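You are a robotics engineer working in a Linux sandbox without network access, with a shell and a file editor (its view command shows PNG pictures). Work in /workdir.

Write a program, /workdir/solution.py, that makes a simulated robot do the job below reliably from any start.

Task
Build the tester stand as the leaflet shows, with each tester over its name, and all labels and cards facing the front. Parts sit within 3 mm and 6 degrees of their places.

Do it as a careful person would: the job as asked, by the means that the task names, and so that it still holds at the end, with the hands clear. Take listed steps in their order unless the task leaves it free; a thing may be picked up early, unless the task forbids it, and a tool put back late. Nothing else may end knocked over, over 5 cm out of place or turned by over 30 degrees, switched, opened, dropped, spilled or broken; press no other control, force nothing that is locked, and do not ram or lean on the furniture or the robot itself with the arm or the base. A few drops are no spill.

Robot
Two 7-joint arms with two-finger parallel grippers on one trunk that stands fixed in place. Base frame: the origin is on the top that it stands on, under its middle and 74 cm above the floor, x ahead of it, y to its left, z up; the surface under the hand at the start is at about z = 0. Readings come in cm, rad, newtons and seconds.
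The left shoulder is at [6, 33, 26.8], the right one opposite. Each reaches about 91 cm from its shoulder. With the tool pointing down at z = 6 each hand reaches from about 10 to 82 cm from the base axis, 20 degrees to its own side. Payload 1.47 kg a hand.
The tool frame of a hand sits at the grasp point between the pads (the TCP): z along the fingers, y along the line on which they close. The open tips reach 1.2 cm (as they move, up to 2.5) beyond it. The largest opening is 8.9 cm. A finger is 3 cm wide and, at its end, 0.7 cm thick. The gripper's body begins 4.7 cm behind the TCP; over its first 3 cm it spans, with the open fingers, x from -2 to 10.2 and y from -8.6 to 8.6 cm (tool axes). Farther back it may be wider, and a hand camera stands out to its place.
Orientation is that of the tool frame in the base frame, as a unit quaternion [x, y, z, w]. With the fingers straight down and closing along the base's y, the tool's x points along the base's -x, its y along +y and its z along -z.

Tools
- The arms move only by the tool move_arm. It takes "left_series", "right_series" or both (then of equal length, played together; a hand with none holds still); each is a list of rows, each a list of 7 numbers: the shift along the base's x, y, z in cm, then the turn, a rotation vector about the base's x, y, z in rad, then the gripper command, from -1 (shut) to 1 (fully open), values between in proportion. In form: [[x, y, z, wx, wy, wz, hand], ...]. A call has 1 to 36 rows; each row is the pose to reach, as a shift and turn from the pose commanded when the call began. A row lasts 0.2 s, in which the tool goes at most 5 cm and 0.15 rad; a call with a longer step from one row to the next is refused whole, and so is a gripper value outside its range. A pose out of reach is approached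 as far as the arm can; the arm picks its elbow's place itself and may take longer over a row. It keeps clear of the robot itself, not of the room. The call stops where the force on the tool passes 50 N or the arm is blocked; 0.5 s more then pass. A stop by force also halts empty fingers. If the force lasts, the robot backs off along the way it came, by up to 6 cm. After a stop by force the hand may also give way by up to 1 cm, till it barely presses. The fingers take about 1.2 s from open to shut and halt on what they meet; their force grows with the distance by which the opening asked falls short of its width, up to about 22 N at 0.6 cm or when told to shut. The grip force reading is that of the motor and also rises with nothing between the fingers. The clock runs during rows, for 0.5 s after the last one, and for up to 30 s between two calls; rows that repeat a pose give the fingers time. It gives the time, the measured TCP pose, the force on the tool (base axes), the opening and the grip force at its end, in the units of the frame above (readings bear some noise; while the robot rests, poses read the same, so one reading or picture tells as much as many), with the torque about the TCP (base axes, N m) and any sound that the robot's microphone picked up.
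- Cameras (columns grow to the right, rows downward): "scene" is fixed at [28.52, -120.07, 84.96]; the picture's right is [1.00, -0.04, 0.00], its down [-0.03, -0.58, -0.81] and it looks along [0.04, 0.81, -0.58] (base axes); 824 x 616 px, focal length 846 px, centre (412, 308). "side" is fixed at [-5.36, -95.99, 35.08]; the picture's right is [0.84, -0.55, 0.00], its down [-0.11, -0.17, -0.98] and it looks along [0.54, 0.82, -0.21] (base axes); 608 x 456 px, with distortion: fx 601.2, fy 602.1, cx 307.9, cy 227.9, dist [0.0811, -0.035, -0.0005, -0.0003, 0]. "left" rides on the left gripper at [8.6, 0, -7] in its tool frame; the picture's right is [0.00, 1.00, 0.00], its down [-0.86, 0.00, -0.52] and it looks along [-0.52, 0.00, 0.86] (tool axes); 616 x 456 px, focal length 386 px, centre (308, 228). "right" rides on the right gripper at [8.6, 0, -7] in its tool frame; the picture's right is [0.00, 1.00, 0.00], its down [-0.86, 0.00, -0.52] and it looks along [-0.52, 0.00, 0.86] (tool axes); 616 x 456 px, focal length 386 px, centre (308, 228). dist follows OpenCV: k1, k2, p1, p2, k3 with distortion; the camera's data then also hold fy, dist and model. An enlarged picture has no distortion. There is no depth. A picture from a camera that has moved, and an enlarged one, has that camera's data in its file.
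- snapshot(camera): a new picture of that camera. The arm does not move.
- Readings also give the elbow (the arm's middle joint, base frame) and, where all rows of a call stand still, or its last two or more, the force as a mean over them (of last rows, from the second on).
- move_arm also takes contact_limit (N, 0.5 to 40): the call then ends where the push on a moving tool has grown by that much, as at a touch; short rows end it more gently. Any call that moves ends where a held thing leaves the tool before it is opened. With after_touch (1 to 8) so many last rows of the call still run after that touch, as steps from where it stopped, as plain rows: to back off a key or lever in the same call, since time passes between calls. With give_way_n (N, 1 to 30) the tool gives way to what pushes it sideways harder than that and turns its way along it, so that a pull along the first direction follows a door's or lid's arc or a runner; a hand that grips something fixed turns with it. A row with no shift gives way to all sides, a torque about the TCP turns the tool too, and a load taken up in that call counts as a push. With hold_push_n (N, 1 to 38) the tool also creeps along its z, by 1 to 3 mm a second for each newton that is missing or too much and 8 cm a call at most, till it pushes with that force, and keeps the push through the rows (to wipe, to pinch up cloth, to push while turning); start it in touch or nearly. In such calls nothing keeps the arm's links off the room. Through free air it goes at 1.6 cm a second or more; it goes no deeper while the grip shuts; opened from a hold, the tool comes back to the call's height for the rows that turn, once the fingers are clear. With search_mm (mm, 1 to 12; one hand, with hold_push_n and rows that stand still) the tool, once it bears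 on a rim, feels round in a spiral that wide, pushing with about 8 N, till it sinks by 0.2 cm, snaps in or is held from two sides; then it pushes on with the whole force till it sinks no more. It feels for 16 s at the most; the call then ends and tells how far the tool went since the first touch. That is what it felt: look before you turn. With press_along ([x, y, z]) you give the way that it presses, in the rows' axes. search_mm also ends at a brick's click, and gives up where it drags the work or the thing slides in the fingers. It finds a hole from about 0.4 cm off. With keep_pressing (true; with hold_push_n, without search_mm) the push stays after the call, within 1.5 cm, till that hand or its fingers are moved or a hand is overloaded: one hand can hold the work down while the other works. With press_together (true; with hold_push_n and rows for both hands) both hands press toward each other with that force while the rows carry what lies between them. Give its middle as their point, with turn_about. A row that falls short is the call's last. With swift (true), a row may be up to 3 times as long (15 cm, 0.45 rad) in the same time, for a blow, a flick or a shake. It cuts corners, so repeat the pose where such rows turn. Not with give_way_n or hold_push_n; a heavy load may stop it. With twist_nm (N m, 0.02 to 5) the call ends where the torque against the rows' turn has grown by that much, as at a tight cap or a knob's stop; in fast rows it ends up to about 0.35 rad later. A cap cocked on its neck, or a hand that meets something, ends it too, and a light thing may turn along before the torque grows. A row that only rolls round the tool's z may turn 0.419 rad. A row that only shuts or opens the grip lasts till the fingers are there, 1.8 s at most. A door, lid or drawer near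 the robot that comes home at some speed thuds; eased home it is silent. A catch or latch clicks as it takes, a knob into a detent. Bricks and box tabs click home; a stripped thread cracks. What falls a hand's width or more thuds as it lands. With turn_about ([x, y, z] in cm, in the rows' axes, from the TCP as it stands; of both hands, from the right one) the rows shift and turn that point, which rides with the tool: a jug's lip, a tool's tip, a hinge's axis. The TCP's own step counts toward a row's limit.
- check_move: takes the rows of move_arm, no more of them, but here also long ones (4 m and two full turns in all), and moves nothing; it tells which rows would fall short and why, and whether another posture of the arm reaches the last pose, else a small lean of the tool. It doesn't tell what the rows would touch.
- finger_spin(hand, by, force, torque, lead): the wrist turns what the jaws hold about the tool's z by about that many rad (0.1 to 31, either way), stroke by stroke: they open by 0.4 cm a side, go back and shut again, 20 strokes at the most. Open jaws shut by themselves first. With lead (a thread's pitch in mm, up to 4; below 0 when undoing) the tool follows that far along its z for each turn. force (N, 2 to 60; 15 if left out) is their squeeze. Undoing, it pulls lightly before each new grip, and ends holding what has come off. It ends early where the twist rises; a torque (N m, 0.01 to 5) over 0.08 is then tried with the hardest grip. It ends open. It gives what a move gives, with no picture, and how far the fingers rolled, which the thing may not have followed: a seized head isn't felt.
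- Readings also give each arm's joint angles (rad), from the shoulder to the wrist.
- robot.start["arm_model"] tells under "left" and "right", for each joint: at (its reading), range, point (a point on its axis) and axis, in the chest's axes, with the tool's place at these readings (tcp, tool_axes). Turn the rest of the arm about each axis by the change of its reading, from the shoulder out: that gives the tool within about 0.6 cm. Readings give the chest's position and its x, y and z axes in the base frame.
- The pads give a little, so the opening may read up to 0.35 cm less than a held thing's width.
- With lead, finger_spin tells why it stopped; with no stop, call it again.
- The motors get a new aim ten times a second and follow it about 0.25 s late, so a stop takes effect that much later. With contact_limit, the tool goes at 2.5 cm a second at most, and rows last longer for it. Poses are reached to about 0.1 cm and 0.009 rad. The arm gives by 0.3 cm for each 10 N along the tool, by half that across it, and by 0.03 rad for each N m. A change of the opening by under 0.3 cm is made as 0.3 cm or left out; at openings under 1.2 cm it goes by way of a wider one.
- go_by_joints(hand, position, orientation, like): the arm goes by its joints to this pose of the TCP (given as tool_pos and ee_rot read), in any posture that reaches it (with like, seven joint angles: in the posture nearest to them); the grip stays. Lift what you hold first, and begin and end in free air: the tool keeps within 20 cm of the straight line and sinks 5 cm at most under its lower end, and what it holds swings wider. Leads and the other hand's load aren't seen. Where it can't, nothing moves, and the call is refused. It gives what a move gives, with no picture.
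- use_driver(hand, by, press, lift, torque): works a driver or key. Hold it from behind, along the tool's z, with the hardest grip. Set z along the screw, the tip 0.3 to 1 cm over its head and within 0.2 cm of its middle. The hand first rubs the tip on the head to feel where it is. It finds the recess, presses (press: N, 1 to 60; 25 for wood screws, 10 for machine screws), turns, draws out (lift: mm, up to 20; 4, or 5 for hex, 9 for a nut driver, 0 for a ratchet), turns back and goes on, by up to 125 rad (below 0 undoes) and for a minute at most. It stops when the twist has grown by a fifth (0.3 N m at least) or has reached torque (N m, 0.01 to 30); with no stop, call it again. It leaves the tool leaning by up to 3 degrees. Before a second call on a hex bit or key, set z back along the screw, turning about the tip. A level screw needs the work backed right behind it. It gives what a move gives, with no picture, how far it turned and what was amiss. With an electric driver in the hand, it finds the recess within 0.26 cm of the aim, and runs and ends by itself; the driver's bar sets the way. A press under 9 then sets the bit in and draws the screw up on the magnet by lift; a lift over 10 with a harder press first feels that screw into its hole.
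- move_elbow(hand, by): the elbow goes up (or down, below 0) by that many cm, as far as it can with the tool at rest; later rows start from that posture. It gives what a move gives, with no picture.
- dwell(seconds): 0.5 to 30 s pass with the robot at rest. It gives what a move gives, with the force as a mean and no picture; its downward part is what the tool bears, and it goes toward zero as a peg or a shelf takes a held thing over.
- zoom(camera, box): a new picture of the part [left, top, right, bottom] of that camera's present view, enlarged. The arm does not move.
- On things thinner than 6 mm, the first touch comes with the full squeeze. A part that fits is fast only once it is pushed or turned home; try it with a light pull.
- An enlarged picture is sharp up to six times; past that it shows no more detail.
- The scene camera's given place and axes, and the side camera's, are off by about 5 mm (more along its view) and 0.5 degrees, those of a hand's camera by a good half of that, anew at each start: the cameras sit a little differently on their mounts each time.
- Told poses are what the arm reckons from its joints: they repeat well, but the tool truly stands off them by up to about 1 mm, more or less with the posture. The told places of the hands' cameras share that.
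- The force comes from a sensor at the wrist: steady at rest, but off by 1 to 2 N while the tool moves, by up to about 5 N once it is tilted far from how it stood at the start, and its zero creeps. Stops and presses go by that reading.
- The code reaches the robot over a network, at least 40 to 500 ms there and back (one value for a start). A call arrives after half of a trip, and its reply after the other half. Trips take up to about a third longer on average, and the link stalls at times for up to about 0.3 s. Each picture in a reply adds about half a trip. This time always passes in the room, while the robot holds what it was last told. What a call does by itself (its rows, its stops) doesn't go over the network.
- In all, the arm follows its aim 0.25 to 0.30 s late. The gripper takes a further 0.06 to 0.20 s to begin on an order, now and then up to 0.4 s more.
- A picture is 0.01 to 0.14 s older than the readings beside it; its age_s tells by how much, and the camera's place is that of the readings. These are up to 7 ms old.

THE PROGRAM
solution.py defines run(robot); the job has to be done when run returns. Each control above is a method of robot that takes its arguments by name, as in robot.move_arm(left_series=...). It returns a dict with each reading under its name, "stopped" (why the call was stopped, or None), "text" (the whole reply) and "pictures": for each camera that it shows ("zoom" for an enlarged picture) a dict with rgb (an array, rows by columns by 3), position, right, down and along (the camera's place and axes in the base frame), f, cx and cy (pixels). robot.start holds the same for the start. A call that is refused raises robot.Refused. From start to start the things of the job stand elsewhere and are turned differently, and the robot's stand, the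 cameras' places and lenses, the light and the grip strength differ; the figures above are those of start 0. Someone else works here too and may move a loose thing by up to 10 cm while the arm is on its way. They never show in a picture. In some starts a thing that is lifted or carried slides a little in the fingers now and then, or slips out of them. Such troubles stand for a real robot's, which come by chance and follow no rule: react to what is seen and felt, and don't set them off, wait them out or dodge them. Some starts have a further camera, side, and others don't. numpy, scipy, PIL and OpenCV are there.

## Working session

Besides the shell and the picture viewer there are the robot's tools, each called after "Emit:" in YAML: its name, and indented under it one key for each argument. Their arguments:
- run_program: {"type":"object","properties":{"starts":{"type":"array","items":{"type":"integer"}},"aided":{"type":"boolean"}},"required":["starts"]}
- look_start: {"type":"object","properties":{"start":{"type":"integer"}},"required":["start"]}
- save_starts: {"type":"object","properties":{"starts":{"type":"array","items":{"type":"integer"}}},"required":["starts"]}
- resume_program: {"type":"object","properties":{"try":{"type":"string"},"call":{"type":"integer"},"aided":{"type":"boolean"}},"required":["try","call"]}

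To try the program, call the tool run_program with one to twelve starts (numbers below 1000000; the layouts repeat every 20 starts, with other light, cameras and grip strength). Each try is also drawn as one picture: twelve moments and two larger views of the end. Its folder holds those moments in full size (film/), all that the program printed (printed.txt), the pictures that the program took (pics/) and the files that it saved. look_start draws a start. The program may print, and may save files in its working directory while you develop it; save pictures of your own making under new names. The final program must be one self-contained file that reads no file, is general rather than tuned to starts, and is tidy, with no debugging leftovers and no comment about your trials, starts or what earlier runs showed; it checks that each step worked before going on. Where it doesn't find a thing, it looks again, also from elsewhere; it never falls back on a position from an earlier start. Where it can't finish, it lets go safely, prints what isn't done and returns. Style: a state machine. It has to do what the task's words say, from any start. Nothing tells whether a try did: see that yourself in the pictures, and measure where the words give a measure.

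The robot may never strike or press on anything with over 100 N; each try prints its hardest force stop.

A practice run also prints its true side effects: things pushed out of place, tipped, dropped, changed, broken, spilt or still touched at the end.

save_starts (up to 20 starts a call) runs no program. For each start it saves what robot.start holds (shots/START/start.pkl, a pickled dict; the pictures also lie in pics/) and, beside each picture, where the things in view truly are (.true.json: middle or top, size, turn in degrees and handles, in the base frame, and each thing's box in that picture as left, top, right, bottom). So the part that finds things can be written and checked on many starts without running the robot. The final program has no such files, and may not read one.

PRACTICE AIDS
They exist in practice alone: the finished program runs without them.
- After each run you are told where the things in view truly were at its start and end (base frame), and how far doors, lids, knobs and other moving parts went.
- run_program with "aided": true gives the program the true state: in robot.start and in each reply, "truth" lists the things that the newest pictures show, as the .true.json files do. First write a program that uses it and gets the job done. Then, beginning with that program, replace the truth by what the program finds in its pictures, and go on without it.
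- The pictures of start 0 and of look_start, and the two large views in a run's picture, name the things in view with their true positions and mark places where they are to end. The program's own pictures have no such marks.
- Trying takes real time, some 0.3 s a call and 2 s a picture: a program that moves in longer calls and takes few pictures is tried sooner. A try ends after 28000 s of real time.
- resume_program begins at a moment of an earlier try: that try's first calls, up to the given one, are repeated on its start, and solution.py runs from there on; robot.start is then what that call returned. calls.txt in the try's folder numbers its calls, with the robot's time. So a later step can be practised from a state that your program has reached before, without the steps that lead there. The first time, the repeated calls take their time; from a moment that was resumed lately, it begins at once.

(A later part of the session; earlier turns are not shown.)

```bash
cd /workdir && sed -n 122,148p src/e_parts.py; cat src/f_robot.py src/g_find.py
```

```text
    def middle(self):
        return carry(self.T, EZ * self.height / 2)

    def edge_on(self, eye):
        """Whether it is a card that shows little but its edge from a place; so seen, it looks like a slot."""
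        return self.is_card and abs(unit(eye - self.middle()) @ self.T[:3, 1]) < 0.25

    def paint(self, T, points):
        """Each colour that it has at a pose, and at which of the points (in its own frame) that may show."""
        return [(colour, (points[:, 2] >= low) & (points[:, 2] < high)) for colour, (low, high) in self.colours.items()]

    def displacement(self, A, B):
        """How far the thing's corners at one pose are from its corners at another."""
        gaps = np.linalg.norm(carry(A, self.corners)[:, None] - carry(B, self.corners), axis=-1)
        alike = self.reversible | (self.corners[:, None, 2] == self.corners[:, 2])
        return np.where(alike, gaps, np.inf).min(axis=1).max()


class Part(Thing):
    """A thing with a seat in the stand's frame, which it enters at the height of the mouth.

    label gives the half width and the range of heights of the writing on its front, if it has one.
    It is let go drop above its seat. The low holds are for when it has fallen over;
    then it is easily taken for being turned by one of the lookalikes.
    """



# ---------------------------------------------------------------- the robot

SIDES = ("left", "right")
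ROWS_PER_CALL = 36
ELBOW_HEIGHT = 50.0
DRAG_PUSH = 3.0
BRISK, GENTLE = (4.0, 7.5), (1.3, 4.5)
HOME_POSTURE = np.radians([30, -40, -35, 114, -22, 100, -121])


class Trouble(Exception):
    """A step did not work as meant."""


def other(side):
    return SIDES[1 - SIDES.index(side)]


def wrapped(degrees):
    return (degrees + 180) % 360 - 180


def hand_yaw(tool):
    """The hand's turn about the vertical; 0 with its camera toward the robot."""
    return np.degrees(np.arctan2(-tool[0, 1], tool[1, 1]))


def hand_pose(at, yaw=0.0, lean=0.0):
    return pose(at) @ spin(EZ, yaw - 90) @ spin(EX, lean) @ FINGERS_DOWN


@dataclass
class Leg:
    """A straight move of the tool, during which it turns about the vertical by the given angle."""
    start: np.ndarray
    end: np.ndarray
    turn: float = 0.0

    def poses(self, shares):
        rest = step_between(self.start, pose(self.end[:3, 3], (spin(EZ, -self.turn) @ self.end)[:3, :3]))
        poses = [stepped(self.start, share * rest) for share in shares]
        for share, T in zip(shares, poses):
            T[:3, :3] = spin(EZ, share * self.turn)[:3, :3] @ T[:3, :3]
        return poses

    def count(self, cm, degrees):
        rest = apart(self.start, spin(EZ, -self.turn) @ self.end)[1]
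        return int(max(apart(self.start, self.end)[0] / cm, (abs(self.turn) + rest) / degrees)) + 1

    def even(self, cm, degrees):
        count = self.count(cm, degrees)
        return self.poses(np.arange(1, count + 1) / count)

    def eased(self, cm, degrees):
        count = self.count(cm, degrees)
        pace = np.minimum(1, (1 + np.minimum(np.arange(count + 2), np.arange(count + 2)[::-1])) / 3)
        return self.poses(np.cumsum(pace) / pace.sum()) + [self.end]


class Rig:
    """The two arms and their cameras."""

    def __init__(self, robot):
        self.robot, self.reply = robot, robot.start
        self.opening = {side: OPEN for side in SIDES}
        self.mount = {side: Mount() for side in SIDES}
        self.lens, self.on_tool, self.shoulder, self.roll_sign = {}, {}, {}, {}
        for side in SIDES:
            self.lens[side] = View(robot.start["pictures"][side], side)
            self.on_tool[side] = inverse(self.tool(side)) @ self.lens[side].told
            model = robot.start["arm_model"][side]
            self.shoulder[side] = np.add(robot.start["chest position"], model["point"][0])
            self.roll_sign[side] = -np.sign(np.dot(model["axis"][6], self.tool(side)[:3, 2]))

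    def tool(self, side):
        return pose(self.reply[side + "_tool_pos"], Rotation.from_quat(self.reply[side + "_ee_rot"]).as_matrix())

    def home(self, side):
        return hand_pose((34, 1.45 * self.shoulder[side][1], 40), 60 * np.sign(self.shoulder[side][1]))

    def width(self, side):
        return float(np.clip(self.reply[side + "_grip_width"], 0, OPEN))

    def roll(self, side):
        return np.degrees(self.reply[side + "_joint angles"][6])

    def rows(self, side, start, poses):
        rows, last = [], np.zeros(3)
        for T in poses:
            step = step_between(start, T)
            options = step[3:] + 2 * np.pi * np.outer((0, -1, 1), unit(step[3:]))
            last = options[np.argmin(np.linalg.norm(options - last, axis=1))]
            rows.append([*map(float, step[:3]), *map(float, last), 2 * self.opening[side] / OPEN - 1])
        return rows

    def reaches(self, side, legs):
        poses = [T for leg in legs for T in leg.even(25, 50)]
        try:
            reply = self.robot.check_move(**{side + "_series": self.rows(side, self.tool(side), poses)})
        except self.robot.Refused:
            return False
        return "fall short" not in reply["text"]

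    def play(self, side, poses, **options):
        """Moves through the poses, one a row. Returns why the arm stopped early, or None."""
        start = self.tool(side)
        while poses:
            count = sum(1 for _ in itertools.takewhile(lambda T: apart(start, T)[1] < 165, poses[:ROWS_PER_CALL]))
            rows = self.rows(side, start, poses[:count])
            self.reply = self.robot.move_arm(**{side + "_series": rows}, **options)
            start, poses = poses[count - 1], poses[count:]
            if self.reply["stopped"]:
                return self.reply["stopped"]
            distance, angle = apart(start, self.tool(side))
            if distance > 0.8 or angle > 3:
                return "fell short"
        return None

    def follow(self, side, legs, pace=BRISK):
        stopped = self.play(side, [T for leg in legs for T in leg.eased(*pace)])
        sag = ELBOW_HEIGHT - self.reply[side + "_elbow"][2]
        if sag > 8 and not stopped:
            self.reply = self.robot.move_elbow(hand=side, by=float(sag))
        return stopped

    def weight(self, side):
        return -self.reply[side + "_contact_force"][2]

    def feel(self, side, target, pace, force):
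        """Goes straight to the target, pace cm a row, but no further than a touch."""
        return self.play(side, Leg(self.tool(side), target).even(pace, 3), contact_limit=force)

    def rub(self, side, target):
        """Goes level to the target with a light push downward, in short strokes, till something holds it back."""
        for stop in Leg(self.tool(side), target).even(2.5, 20):
            here = self.tool(side)
            self.play(side, Leg(here, raised(stop, here[2, 3] - stop[2, 3])).even(0.5, 4),
                      hold_push_n=DRAG_PUSH, press_along=[0, 0, -1])
            if self.reply["stopped"] or np.linalg.norm(self.reply[side + "_contact_force"][:2]) > 2 * DRAG_PUSH:
                break

    def in_home_posture(self, side):
        return np.abs(HOME_POSTURE - self.reply[side + "_joint angles"]).max() < 0.15

    def take_home_posture(self, side):
        """Goes home by the joints, which unwinds the wrist and lifts the elbow."""
        home = self.home(side)
        turn = Rotation.from_matrix(home[:3, :3]).as_quat()
        try:
            self.reply = self.robot.go_by_joints(
                hand=side, position=home[:3, 3].tolist(), orientation=turn.tolist(), like=HOME_POSTURE.tolist())
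        except self.robot.Refused as refusal:
            if apart(self.tool(side), home)[0] > 3:
                raise Trouble(f"the {side} arm can't get out of the way") from refusal

    def grip(self, side, opening):
        self.opening[side] = opening
        self.play(side, [self.tool(side)])

    def viewpoint(self, side, target, distance, yaw, lean, off_axis=0.0):
        """The tool pose at which the camera has the target that far away, off_axis degrees from its middle."""
        turn = hand_pose((0, 0, 0), yaw, lean)
        seen = carry(self.on_tool[side] @ spin(EX, off_axis), EZ * distance)
        return pose(target - carry(turn, seen)) @ turn

    def arm(self, side):
        shoulder = self.shoulder[side]
        return Arm([shoulder * (1, 1, 0), shoulder, self.reply[side + "_elbow"], carry(self.tool(side), -EZ * WRIST)])

    def view(self, side, picture, error):
        hands = [Placed(self.tool(s), gripper_shape(self.width(s), s != side)) for s in SIDES]
        return View(picture, side, self.mount[side], error, hands + [self.arm(s) for s in SIDES])

    def snapshot(self, side, error=None):
        return self.view(side, self.robot.snapshot(camera=side)["pictures"][side], error)

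    def close_up(self, side, points, margin=1.0, error=None):
        """An enlarged picture of what surrounds the points."""
        lens = self.lens[side]
        lens.told, lens.mount = self.tool(side) @ self.on_tool[side], self.mount[side]
        pixels, depth = lens.project(np.atleast_2d(points))
        pad = margin * lens.f / np.median(depth)
        low, high = np.clip([pixels.min(axis=0) - pad, pixels.max(axis=0) + pad], 0, lens.size)
        size = lens.size * np.clip(np.max((high - low) / lens.size), 1 / 6, 1)
        if size[0] > 0.9 * lens.size[0]:
            return self.snapshot(side, error)
        corner = np.clip((low + high - size) / 2, 0, lens.size - size)
        reply = self.robot.zoom(camera=side, box=[int(v) for v in (*corner, *(corner + size))])
        return self.view(side, reply["pictures"]["zoom"], error)


# ---------------------------------------------------------------- finding things

WORK_AREA = np.array([8.0, -62.0]), np.array([54.0, 62.0])
GRID, SEARCH_RADIUS = 0.5, 22.0
DIRECTIONS = 8
TIPS = (15, 30, 42, 54, 64, 73, 82, 90, 98, 107, 118, 135, 180)
CARD_TIPS = (0, -7, 7, -15, 15, -25, 25, 90)
INKED, BLANK = 0.035, 0.02


def colour_match(rgb, colour):
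    """How well shares of white match a colour, in light or shade."""
    level = np.maximum(rgb.max(axis=-1), 0.02)
    tint = np.linalg.norm(rgb / level[..., None] - np.divide(colour, max(colour)), axis=-1)
    return np.exp(-0.5 * ((tint / 0.14) ** 2 + (np.log(level / max(colour)) / 0.6) ** 2))


def in_sight(view, points, others):
    seen = view.within(view.project(points)[0], 2)
    for other in [*view.limbs, *others]:
        seen &= ~other.hides(points, view.eye, 0.05)
    return seen


def has_colours(views, thing, others):
    """Whether the pictures have a thing's colours where they should."""
    matches = []
    for view in views:
        local = thing.shape.surface(carry(inverse(thing.T), view.eye))
        local = local[in_sight(view, carry(thing.T, local), [other for other in others if isinstance(other, Part)])]
        paint = thing.paint(thing.T, local)
        if paint:
            rgb = sample(view.blurred(1.4), view.project(carry(thing.T, local))[0]) / view.mount.white
            matches += list(np.max([colour_match(rgb, colour) * shown for colour, shown in paint], axis=0))
    return len(matches) < 3 or np.mean(matches) > 0.25


def direction_bins(normals):
    return np.arctan2(normals[..., 1], normals[..., 0]) / np.pi * DIRECTIONS


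def edge_nearness(view, known):
    """For each direction, how near each pixel is to an edge across it that no known thing explains."""
    image = 16 * np.sqrt(cv2.GaussianBlur(view.rgb, (0, 0), 1.0))
    slopes = np.stack([cv2.Sobel(image, cv2.CV_32F, 1, 0), cv2.Sobel(image, cv2.CV_32F, 0, 1)])
    strongest = np.linalg.norm(slopes, axis=0).argmax(axis=-1)
    dx, dy = np.take_along_axis(slopes, strongest[None, ..., None], -1)[..., 0]
    edges = cv2.Canny(dx.astype(np.int16), dy.astype(np.int16), 10, 22, L2gradient=True)
    for thing in known:
        for pixel in EdgeMatch(view, thing, 0.2, known).pixels:
            cv2.circle(edges, [int(v + 0.5) for v in pixel], 2, 0, -1)
    direction, near = direction_bins(np.dstack([dx, dy])), []
    for k in range(DIRECTIONS):
        across = np.abs((direction - k + DIRECTIONS / 2) % DIRECTIONS - DIRECTIONS / 2) < 1
        distance = cv2.distanceTransform(np.uint8(~((edges > 0) & across)), cv2.DIST_L2, 3)
        near.append(np.exp(-0.5 * (np.minimum(distance, 20) / 2.5) ** 2))
    return np.array(near) - 0.4 * np.mean(near, axis=0)


class Clues:
    """Rates how well one picture shows a thing at a pose T, moved by each of many shifts."""

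    def __init__(self, view, thing, known):
        self.view, self.thing, self.nearness = view, thing, edge_nearness(view, known)
        self.match = functools.cache(lambda colour: colour_match(view.blurred(1.4) / view.mount.white, colour))

    def pixels(self, points, shifts):
        """Rows and columns of the shifted points, and which of them are in the picture."""
        camera = self.view.camera
        x, y, z = np.float32(carry(inverse(camera), points).T)[:, None] + np.float32(shifts @ camera[:3, :3]).T[..., None]
        scale = np.float32(self.view.f) / np.maximum(z, 1)
        column, row = ((v * scale + float(middle + 0.5)).astype(np.int32) for v, middle in zip((x, y), self.view.centre))
        inside = (column > 0) & (column < self.view.size[0]) & (row > 0) & (row < self.view.size[1])
        return row * inside, column * inside, inside

    def colour(self, T, shifts):
        local = self.thing.shape.surface(carry(inverse(T), self.view.eye))
        paint = self.thing.paint(T, local)
        if not paint:
            return np.ones(len(shifts))
        row, column, inside = self.pixels(carry(T, local), shifts)
        likeness = np.max([self.match(colour)[row, column] * shown for colour, shown in paint], axis=0)
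        return np.minimum(1, 1.5 * (likeness * inside).sum(axis=1) / max(len(local), 1))

    def outline(self, T, shifts):
        local, across, weight = self.thing.shape.contour(carry(inverse(T), self.view.eye), self.view.f)
        some = np.searchsorted(np.cumsum(weight), (np.arange(60) + 0.5) / 60 * weight.sum())
        direction = np.round(direction_bins(across[some] @ T[:3, :3].T @ self.view.camera[:3, :3])).astype(int)
        row, column, inside = self.pixels(carry(T, local[some]), shifts)
        return (self.nearness[direction % DIRECTIONS, row, column] * inside).mean(axis=1)


class Terrain:
    """The heights of what a part may come to rest on, or against, around a place."""

    CELL, CELLS = 0.25, 300

    def __init__(self, middle, things):
        self.middle, self.heights = middle[:2], np.zeros((self.CELLS, self.CELLS), np.float32)
        boxes = [carry(thing.T, box_corners(*box)) for thing in things for box in thing.shape.boxes]
        for corners in sorted(boxes, key=lambda corners: corners[:, 2].max()):
            outline = cv2.convexHull(self.cells(corners[:, :2] - self.middle) + self.CELLS // 2)
            cv2.fillConvexPoly(self.heights, outline, float(corners[:, 2].max()))
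        self.beside = cv2.dilate(self.heights, np.ones((5, 5), np.uint8))

    def cells(self, offsets):
        return np.round(offsets / self.CELL).astype(np.int32)

    def rests(self, thing, T, offsets):
        """Of the level offsets from a pose T, those at which a thing is at rest, each with the height for that."""
        skin = carry(T, thing.skin) - (*self.middle, 0)
        skin = skin[np.argsort(skin[:, 2])]
        tiles = np.round(skin[:, :2] / max(1.2, thing.height / 7))
        under = skin[np.unique(tiles, axis=0, return_index=True)[1]]
        index = ((self.cells(offsets) + self.CELLS // 2) @ [1, self.CELLS])[:, None] + self.cells(under[:, :2]) @ [1, self.CELLS]
        height = (self.heights.take(index) - np.float32(under[:, 2])).max(axis=1)
        touches = height[:, None] + np.float32(under[:, 2]) - self.beside.take(index) < 0.6
        along = under[:, :2] @ unit(T[:2, 2])
        steady = touches[:, along < 0.3].any(axis=1) & touches[:, along > -0.3].any(axis=1)
        return np.c_[offsets, height][steady]


def attitudes(thing, fallen):
    """The ways in which a thing may be turned, with its middle over the origin."""
    if not isinstance(thing, Part):
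        return [spin(EZ, yaw) for yaw in range(-132, -47, 3) if not fallen]
    if fallen:
        rolls = (0, 180 if thing.is_card else 90)
        turns = [spin(EZ, yaw) @ spin(EX, tip) @ spin(EZ, roll)
                 for yaw, tip, roll in itertools.product(range(0, 360, 8), TIPS, rolls)
                 if tip <= 90 or not thing.reversible]
    elif thing.is_card:
        turns = [spin(EZ, yaw) @ spin(EY, tip) for yaw, tip in itertools.product(range(0, 360, 6), CARD_TIPS)]
    else:
        turns = [spin(EZ, yaw) for yaw in range(0, 180, 12)]
    return [turn @ shift(z=-thing.height / 2) for turn in turns]


def guesses(views, thing, kit, near, fallen):
    """The poses around a place at which the pictures seem to show a thing, the likeliest first."""
    known = kit.things(thing) + kit.known_scenery()
    clues, terrain = [Clues(view, thing, known) for view in views], Terrain(near, known)
    steps = np.arange(-SEARCH_RADIUS, SEARCH_RADIUS + GRID, GRID)
    offsets = np.array(list(itertools.product(steps, steps)))
    offsets = offsets[np.all((offsets + near[:2] > WORK_AREA[0]) & (offsets + near[:2] < WORK_AREA[1]), axis=1)]
    rated = []
    for T in (shift(*near[:2]) @ T for T in attitudes(thing, fallen)):
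        shifts = terrain.rests(thing, T, offsets) if isinstance(thing, Part) else np.pad(offsets, ((0, 0), (0, 1)))
        colour = np.mean([clue.colour(T, shifts) for clue in clues], axis=0)
        shifts, colour = shifts[colour > 0.35], colour[colour > 0.35]
        if len(shifts):
            scores = colour * np.mean([clue.outline(T, shifts) for clue in clues], axis=0)
            rated += [(scores[i], pose(shifts[i]) @ T) for i in np.argsort(-scores)[:6]]
    taken = []
    for score, T in sorted(rated, key=lambda entry: -entry[0]):
        if score > 0.15 and all(thing.displacement(T, other) > 0.9 for other in taken):
            taken.append(T)
            yield T


def ink(view, part, others):
    """The contrast of fine detail on the face that a part turns to the camera; None if it is hidden."""
    eye = carry(inverse(part.T), view.eye)
    points = carry(part.T, part.label_points(-np.sign(eye[1]), 64))
    seen = in_sight(view, points.reshape(-1, 3), others).reshape(64, 64)
    seen = cv2.erode(np.uint8(seen), np.ones((9, 9), np.uint8)) > 0
    if seen.mean() < 0.4 or abs(unit(eye - EZ * part.height / 2)[1]) < 0.15:
        return None
    face = np.log(sample(view.blurred(0.7), view.project(points)[0]).mean(axis=-1) + 10)
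    detail = cv2.GaussianBlur(face, (0, 0), 1.2) - cv2.GaussianBlur(face, (0, 0), 1.2, sigmaY=5)
    return np.percentile(np.abs(detail[seen]), 80)


def shows_print(view, part, others):
    """Whether the face that a part turns to the camera bears its writing; None if that is unclear."""
    contrast = ink(view, part, others)
    return None if contrast is None or BLANK < contrast < INKED else bool(contrast >= INKED)
```

```bash
cd /workdir && cat src/h_plan.py
```

```text
# ---------------------------------------------------------------- planning

TIGHT, ROOMY = 0.3, 1.5
HOVER_GAP = 0.5
CARRY_GAP, SAG = 3.2, 1.5
OVER_TESTERS = 12.5
RELAY_COST, FAILURE_COST = 2.0, 0.5
SPOT_PITCH = 4.5
WIDE_BERTH, ELBOW_ROOM = 36.0, 16.0
BARRED = np.full(2, np.inf)
GRIP_ERROR, CARD_GRIP_ERROR = [0.3, 0.08, 0.3, 0.7, 3.0, 2.0], [0.3, 0.03, 0.3, 0.25, 3.0, 0.3]


def clearance(points, things, enough=3.0):
    """The least distance from the points to the table and the things, up to enough."""
    least = min(enough, points[:, 2].min())
    low, high = points.min(axis=0) - enough, points.max(axis=0) + enough
    for thing in things:
        corners = carry(thing.T, thing.corners)
        if np.all(corners.max(axis=0) > low) and np.all(corners.min(axis=0) < high):
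            local = carry(inverse(thing.T), points)
            local = local[box_distance(local, *thing.shape.bounds) < least]
            if len(local):
                least = min(least, thing.shape.distance(local).min())
    return least


def approach_clearance(tool, opening, things):
    """How near the gripper comes to anything as it goes straight down to the tool pose."""
    points = carry(tool, gripper_skin(opening))
    points = points[points[:, 2] < 23]
    least = clearance(points, things)
    for lift in (1.5, 3, 5, 7.5, 10, 13):
        if least > 0:
            least = min(least, clearance(points + EZ * lift, things))
    return least


def summit(legs):
    return max(leg.end[2, 3] for leg in legs)


def effort(legs):
    return summit(legs) + 0.1 * sum(apart(leg.start, leg.end)[0] for leg in legs)


def points_down(tool):
    return tool[2, 2] < -0.45 and abs(tool[2, 1]) < 0.72


@dataclass
class Load:
    """A part in a hand: its pose in the tool frame now and when it was gripped, and where it was taken from."""
    part: Part
    grasp: Grasp
    held: np.ndarray
    gripped: np.ndarray
    origin: np.ndarray
    setbacks: int = 0

    def pinched(self, tool, T):
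        """The pose near a given one that the pads allow the part, with its likely error; a card lies flat between them."""
        if not self.part.is_card:
            return T, (GRIP_ERROR, tool)
        held = inverse(tool) @ T
        held = turn_onto(held[:3, 1], EY * np.sign(held[1, 1])) @ held
        return tool @ shift(y=-held[1, 3]) @ held, (CARD_GRIP_ERROR, tool)


@dataclass
class Plan:
    """Which hand takes a part from a pose, how, and where it sets it down.

    That is its seat, or else a place from which one of the sequels can take it there.
    """
    part: Part
    side: str
    grasp: Grasp
    start: np.ndarray
    goal: np.ndarray
    cost: float
    sequels: list = ()
    rehearsed: bool = False
    roll: float = None

    @property
    def final(self):
        return not self.sequels


def cheapest(plans):
    return sorted((plan for plan in plans if plan.cost < np.inf), key=lambda plan: plan.cost)


class Planner:
    """Rates the hands' poses and finds the routes between them."""

    def __init__(self, rig, kit):
        self.rig, self.kit = rig, kit
        self.failures = []

    def note_failure(self, plan):
        self.failures.append((plan.side, plan.start @ plan.grasp.entry))

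    def failure_costs(self, tool):
        """For each hand, what speaks against a grip at a pose because one like it has failed."""
        alike = [side for side, T in self.failures if np.all(np.less(apart(T, tool), (2.5, 12)))]
        return FAILURE_COST * (len(alike) + np.array([alike.count(side) for side in SIDES]))

    def stretch_cost(self, side, tool):
        """Grows where the arm is too folded or too stretched for a pose."""
        wrist = carry(tool, -EZ * WRIST)
        distance = np.linalg.norm(wrist - self.rig.shoulder[side])
        columns = np.array([shoulder[:2] for shoulder in self.rig.shoulder.values()])
        gap = np.linalg.norm(carry(tool, gripper_skin(3.0, 3.0))[:, None, :2] - columns, axis=-1).min()
        if not 17 < distance < 71 or gap < 5.5:
            return np.inf
        across = np.linalg.norm(wrist - self.rig.shoulder[other(side)])
        return (max(0, 28 - distance) / 5 + max(0, distance - 62) / 5 + max(0, 9 - gap) / 3 + max(0, 19 - across) / 4
                + max(0, abs(self.easy_roll(side, tool)) - 160) / 50)

    def easy_roll(self, side, tool):
        """The wrist's roll at a pose with the elbow up; it is at its ends with the camera toward the elbow."""
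        reach = carry(tool, -EZ * WRIST) - self.rig.shoulder[side]
        forearm = np.degrees(np.arctan2(reach[1], reach[0])) - 15 * np.sign(self.rig.shoulder[side][1])
        return wrapped(180 + self.rig.roll_sign[side] * (hand_yaw(tool) - forearm))

    def turns(self, side, start, end, roll):
        """The ways to turn from start to end, each with the wrist's roll after it, the likeliest first."""
        easy = self.easy_roll(side, end)
        nearest = wrapped(hand_yaw(end) - hand_yaw(start))
        options = []
        for turn in (nearest, nearest - 360, nearest + 360):
            rough = roll + self.rig.roll_sign[side] * turn
            options.append((turn, rough + wrapped(easy - rough)))
        return sorted((option for option in options if abs(option[1]) < 215),
                      key=lambda option: abs(option[0]) + 12 * max(0, abs(option[1]) - 170))

    def route(self, start, end, turn, opening, load, lane=(-np.inf, np.inf)):
        """Up, across within a lane (a range of x) and down again.

        It runs as low as leaves room for the hand and for its load, even if that sags.
        """
        hand, things = gripper_skin(round(opening, 1), 1.5), self.kit.obstacles(load and load.part)

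        def room_at(T):
            cargo = [carry(raised(T, -sag) @ load.held, load.part.skin) for sag in (0, SAG)] if load else []
            return clearance(np.vstack([carry(T, hand), *cargo]), things)

        room = ROOMY if load else min(ROOMY, room_at(start) - 0.05, room_at(end) - 0.05)
        for level in np.arange(min(start[2, 3], end[2, 3]), 55, 1.5):
            risen = [raised(T, max(0.0, level - T[2, 3])) for T in (start, end)]
            middle = Leg(*(shift(np.clip(T[0, 3], *lane) - T[0, 3]) @ T for T in risen), turn)
            across = [Leg(risen[0], middle.start), middle, Leg(middle.end, risen[1])]
            if all(room_at(T) >= room for leg in across for T in leg.even(1.5, 7)):
                break
            room = ROOMY
        legs = [Leg(start, risen[0]), *across, Leg(risen[1], end)]
        return [leg for leg in legs if leg is middle or apart(leg.start, leg.end)[0] > 0.05]

    def routes(self, side, start, end, roll, opening, load=None):
        """The ways from start to end, the likeliest first, each with the wrist's roll after it.

        A load is rather taken round the front of tall things than over them.
        """
        turns = self.turns(side, start, end, roll)
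        for turn, after in turns:
            ways = [self.route(start, end, turn, opening, load)]
            if load and summit(ways[0]) > max(start[2, 3], end[2, 3]) + 3:
                ways += [self.route(start, end, turn, opening, load, (-np.inf, end[0, 3] - gap)) for gap in (3, 6, 9)]
            yield from ((legs, after) for legs in sorted(ways, key=effort))
        for turn, after in turns if min(start[0, 3], end[0, 3]) < WIDE_BERTH - 5 else ():
            yield self.route(start, end, turn, opening, load, (WIDE_BERTH, np.inf)), after

    def routes_from_here(self, side, end, load=None):
        return self.routes(side, self.rig.tool(side), end, self.rig.roll(side), self.rig.width(side), load)

    def lift_height(self, part, T):
        """How far a part has to rise from a pose to be clear of a holder, socket or pocket there."""
        skin = carry(T, part.skin)
        for lift in np.arange(CARRY_GAP, 14, 0.5):
            if clearance(skin + EZ * (lift - SAG), self.kit.things(part)) > ROOMY:
                return lift
        return CARRY_GAP + part.depth

    def hover(self, part, T, grasp):
        """The pose above a grasp at which the fingers are clear of the part and of any tester beside it."""
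        tool = T @ grasp.entry
        tips = carry(tool, gripper_skin(grasp.approach_opening, 1.5))[:, 2].min()
        return raised(tool, max(carry(T, part.corners)[:, 2].max() + 2.5, OVER_TESTERS) - tips)

    def tool_costs(self, tool, width, opening, things):
        """For each hand, how awkward it is to grip or let go at a pose, and to come and go there."""
        if not points_down(tool):
            return BARRED
        costs = np.array([self.stretch_cost(side, tool) for side in SIDES])
        costs += 3 * abs(tool[2, 1]) + max(0, 135 - tilt(tool)) / 8
        eye = carry(tool, self.rig.on_tool[SIDES[0]][:3, 3])
        if costs.min() == np.inf or any(thing.hides(tool[None, :3, 3], eye, 0.0)[0] for thing in things):
            return BARRED
        room = min(approach_clearance(tool, opening, things), clearance(carry(tool, gripper_skin(width)), things),
                   clearance(carry(tool, wrist_skin()), set(things) - {self.kit.trunk}) - 1.0)
        return costs + 2.5 * max(0, 1.0 - room) if room > TIGHT else BARRED

    def plans(self, part, relays):
        """All ways to get a part to its seat or nearer to it, the best first, given the relays that it has had."""
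        ways = Ways(self, part, RELAY_COST * (1 + 2 * relays))
        yield from ways.roomy_plans()
        yield from ways.cramped_plans()
        for blocker in ways.blockers():
            yield from Ways(self, blocker, RELAY_COST, keep_off=part.middle()).cramped_plans()
        yield from ways.drag_plans()

    def workable(self, plan):
        """Whether the arms, from where they are, can go through a plan and on from there to the seat."""
        if not plan.rehearsed:
            plan.rehearsed, plan.roll = True, self.rehearse(plan)
        return plan.roll is not None and (plan.final or any(map(self.workable, plan.sequels)))

    def rehearse(self, plan):
        """The wrist's roll over the part from which its arm can go through the whole of a plan, or None."""
        rig, part, side, grasp = self.rig, plan.part, plan.side, plan.grasp
        hover, take = self.hover(part, plan.start, grasp), plan.start @ grasp.entry
        lifted = raised(take, self.lift_height(part, plan.start))
        put = raised(plan.goal, plan.final * part.drop) @ grasp.tool
        above = raised(plan.goal, CARRY_GAP + plan.final * part.depth) @ grasp.tool
        load, tried = Load(part, grasp, inverse(grasp.tool), inverse(grasp.tool), plan.start), set()
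        for legs, roll in self.routes(side, rig.tool(side), hover, rig.roll(side), grasp.approach_opening):
            legs += [Leg(hover, take), Leg(take, lifted)]
            if roll not in tried and rig.reaches(side, legs):
                tried.add(roll)
                if any(rig.reaches(side, legs + onward + [Leg(above, put)])
                       for onward, _ in self.routes(side, lifted, above, roll, grasp.width, load)):
                    return roll
        return None


class Ways:
    """The ways in which one part may get to its seat.

    It goes there straight, or by way of stops on the table, each of which costs a fee: one at which it
    stands and, before that, one at which it lies. No stop is near the place to keep off.
    """

    def __init__(self, planner, part, fee, keep_off=None):
        self.planner, self.kit, self.part, self.fee, self.keep_off = planner, planner.kit, part, fee, keep_off
        self.things, self.costs = self.kit.obstacles(part), {}
        self.holds = part.grasps + part.low_grasps * part.fallen
        self.upright = [grasp for grasp in self.holds if points_down(grasp.tool)]

    def tool_costs(self, tool, width, opening):
        key = tool.tobytes(), opening
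        if key not in self.costs:
            self.costs[key] = self.planner.tool_costs(tool, width, opening, self.things)
        return self.costs[key]

    def take_costs(self, T, grasp):
        tool = T @ grasp.entry
        costs = self.tool_costs(tool, grasp.width, grasp.approach_opening)
        askew = grasp.roll or abs(tool[2, 1]) > 0.1 and not isinstance(grasp, Touch)
        if costs.min() == np.inf or askew and not self.straddles(T, grasp):
            return BARRED
        return costs + self.planner.failure_costs(tool)

    def straddles(self, T, grasp):
        """Whether both fingers come down beside the part, and far enough."""
        tool, part = T @ grasp.entry, Thing(self.part.name, self.part.shape, T)
        tips = carry(tool, [(0, way * grasp.width / 2, finger_tip(grasp.width)) for way in (1, -1)])
        return (tips[:, 2].max() < carry(T, part.corners)[:, 2].max() - 0.35
                and approach_clearance(tool, grasp.approach_opening, [part]) > 0.2)

    def put_costs(self, T, grasp):
        return self.tool_costs(T @ grasp.tool, grasp.width, grasp.release_opening)

    def alike(self, T):
        return [T] + [T @ upended(self.part.height)] * (self.part.reversible and self.part.fallen)

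    def takes(self, T, holds):
        """The grasps with which the part can be taken from a pose, each with the costs for both hands."""
        found = [(start, grasp, grasp.cost + self.take_costs(start, grasp))
                 for start, grasp in itertools.product(self.alike(T), holds)]
        return sorted((take for take in found if take[2].min() < np.inf), key=lambda take: take[2].min())

    def endings(self):
        """The grasps with which the part can be seated, each with the seat and the costs for both hands."""
        found = []
        for grasp, seat in itertools.product(self.upright, self.kit.seats(self.part)):
            costs = self.put_costs(raised(seat, self.part.drop), grasp)
            if costs.min() < np.inf:
                found.append((grasp, seat, costs + grasp.cost + 0.5 * max(0, (seat @ grasp.tool)[0, 0] + 0.5)))
        return sorted(found, key=lambda ending: ending[2].min())

    def free_poses(self, attitude):
        """Poses, within the span of the boards, at which the part rests on one level top with room around it."""
        kit, part = self.kit, self.part
        span = np.vstack([carry(base.T, base.corners) for base in kit.things(*kit.parts)])
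        rows = np.arange(span[:, 1].min() + 3, span[:, 1].max() - 2, SPOT_PITCH)
        for spot in itertools.product(np.arange(span[:, 0].max() - 3, 12, -SPOT_PITCH), rows):
            if self.keep_off is None or np.linalg.norm(self.keep_off[:2] - spot) > ELBOW_ROOM:
                T = kit.set_on_floor(part, shift(*spot) @ attitude @ shift(z=-part.height / 2))
                corners = carry(T, part.corners)
                floors = kit.floor(part, 0.8 * corners + 0.2 * corners.mean(axis=0))
                footprint = carry(T, part.skin) * (1, 1, 0) + EZ * (floors[0] + 1)
                if np.ptp(floors) == 0 and floors[0] < STAND_TOP and clearance(footprint, self.things) > 0.8:
                    yield T

    def stops(self, attitudes, plans_from):
        """The best few stops for each attitude, each given as the best plans that lead on from it."""
        found = []
        for attitude in attitudes:
            options = [plans[:3] for plans in map(plans_from, self.free_poses(attitude)) if plans]
            found += sorted(options, key=lambda plans: plans[0].cost)[:6]
        return found

    def standing_stops(self):
        attitudes = [spin(EZ, turn) for turn in (-90, -135, -45, -180, 0) if self.part.stands_alone]
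        return self.stops(attitudes, lambda T: self.seating([T], self.endings[:5]))

    def lying_stops(self):
        """Stops on a flank that a fallen part is near to having up, with its top not pointing away."""
        part = self.part
        nearness = [flank @ part.T[2, :3] for flank in part.flanks()]
        ups = [flank for flank, near in zip(part.flanks(), nearness) if near > max(nearness) - 0.3]
        tipped = [pose(turn=[-EZ, np.cross(up, -EZ), up]) for up in ups if part.fallen and part.stands_alone]
        attitudes = [spin(EZ, turn) @ T for T in tipped for turn in (0, -45, 45, -90, 90)]
        return self.stops(attitudes, lambda T: self.onward(T, self.standing_stops))

    def seating(self, starts, endings):
        return cheapest(Plan(self.part, side, grasp, start, seat, cost)
                        for start, (grasp, seat, put) in itertools.product(starts, endings)
                        for side, cost in zip(SIDES, put + self.take_costs(start, grasp)))

    def relaying(self, T, holds, stops):
        """Plans that take the part to one of the stops, with the dozen best grasps that can."""
        options = (cheapest(Plan(self.part, side, grasp, start, sequels[0].start,
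                                 self.fee + sequels[0].cost + cost / 2, sequels) for sequels in stops
                            for side, cost in zip(SIDES, take + self.put_costs(sequels[0].start, grasp)))
                   for start, grasp, take in (self.takes(T, holds) if stops else []))
        return cheapest(itertools.chain(*itertools.islice(filter(None, options), 12)))

    def onward(self, T, stops):
        return cheapest(self.seating(self.alike(T), self.endings) + self.relaying(T, self.upright, stops))

    def roomy_plans(self):
        T, limit = self.part.T, self.fee + 1 + min((put.min() for _, _, put in self.endings), default=0)
        yield from [plan for plan in self.onward(T, []) if plan.cost < limit][:8]
        yield from self.onward(T, self.standing_stops)[:60]
        yield from self.relaying(T, self.holds, self.lying_stops)[:30]

    def cramped_plans(self):
        """Plans that take the part to a stop with any grasp at all."""
        holds = self.holds + [variant for grasp in self.holds for variant in grasp.cramped]
        upright = [grasp for grasp in holds if points_down(grasp.tool)]
        yield from self.relaying(self.part.T, upright, self.standing_stops)[:30]
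        yield from self.relaying(self.part.T, holds, self.lying_stops)[:30]

    def blockers(self):
        """The loose parts that keep the hands from this one, those first that alone do so."""
        loose = [part for part in self.kit.parts if part in self.things and part.stands_alone and not part.seated]
        fixed, groups = [thing for thing in self.things if thing not in loose], []
        for start, grasp in itertools.product(self.alike(self.part.T), self.holds):
            costs = functools.partial(self.planner.tool_costs, start @ grasp.tool, grasp.width, grasp.cramped[0].approach_opening)
            if costs(fixed).min() < np.inf:
                groups.append([part for part in loose if costs([part]).min() == np.inf])
        return dict.fromkeys(itertools.chain(*sorted(groups, key=len)))

    def drag_room(self, T):
        """Below 0 where the dragged part would do more than brush against something."""
        return clearance(carry(T, self.part.skin * (0.75, 0.75, 1)), self.things, 0.05)

    def drag_ways(self):
        """Straight and curved ways on which the part can be dragged, in steps of 1 cm."""
        part, least = self.part, self.drag_room(self.part.T) - 0.05
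        for direction, swerve in itertools.product(range(0, 360, 30), (0, -1, 1, -3, 3, -7, 7)):
            along = (self.kit.stand.T @ spin(EZ, direction))[:3, 0] * (1, 1, 0)
            way = (pose(along * cm) @ turned(part.T, part.middle(), swerve * min(cm, 8)) for cm in range(1, 17))
            yield list(itertools.takewhile(lambda T: self.drag_room(T) > least, way))

    def drag_goals(self):
        """The poses that the part can be dragged to, those first at which it is easily gripped from above."""
        part, rated = self.part, []
        probes = [grasp for grasp in self.holds if tilt(self.kit.laid_flat(part, part.T) @ grasp.tool) > 170]
        for T in (T for way in self.drag_ways() for T in way[3::3]):
            flat = self.kit.laid_flat(part, T)
            cost = min((grasp.cost + self.take_costs(flat, grasp).min() for grasp in probes), default=np.inf)
            if cost < np.inf and self.drag_room(flat) > 0:
                rated.append((cost + np.dot(apart(part.T, T), (0.2, 0.015)) + 2 * apart(T, flat)[0], T))
        return [T for _, T in sorted(rated, key=lambda entry: entry[0])]

    def drag_plans(self):
        """Plans that drag a low part out of a tight spot, to a pose from which there are plans for it."""
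        part = self.part
        low = part.fallen and not part.is_card or part is self.kit.plinth
        touches = self.takes(part.T, list(part.touches()))[:8] if low else []
        for goal in self.drag_goals()[:12] if touches else ():
            flat, found = self.kit.laid_flat(part, goal), []
            sequels = self.onward(flat, self.standing_stops) + self.relaying(flat, self.holds, self.lying_stops)
            for start, touch, costs in touches if sequels else ():
                end = goal @ inverse(part.T) @ start
                way = Leg(start @ touch.tool, end @ touch.tool).even(3, 20)
                costs = costs + np.max([self.tool_costs(tool, touch.width, touch.width) for tool in way], axis=0)
                found += [Plan(part, side, touch, start, end, cost, cheapest(sequels)[:6])
                          for side, cost in zip(SIDES, costs)]
            yield from cheapest(found)[:4]
```

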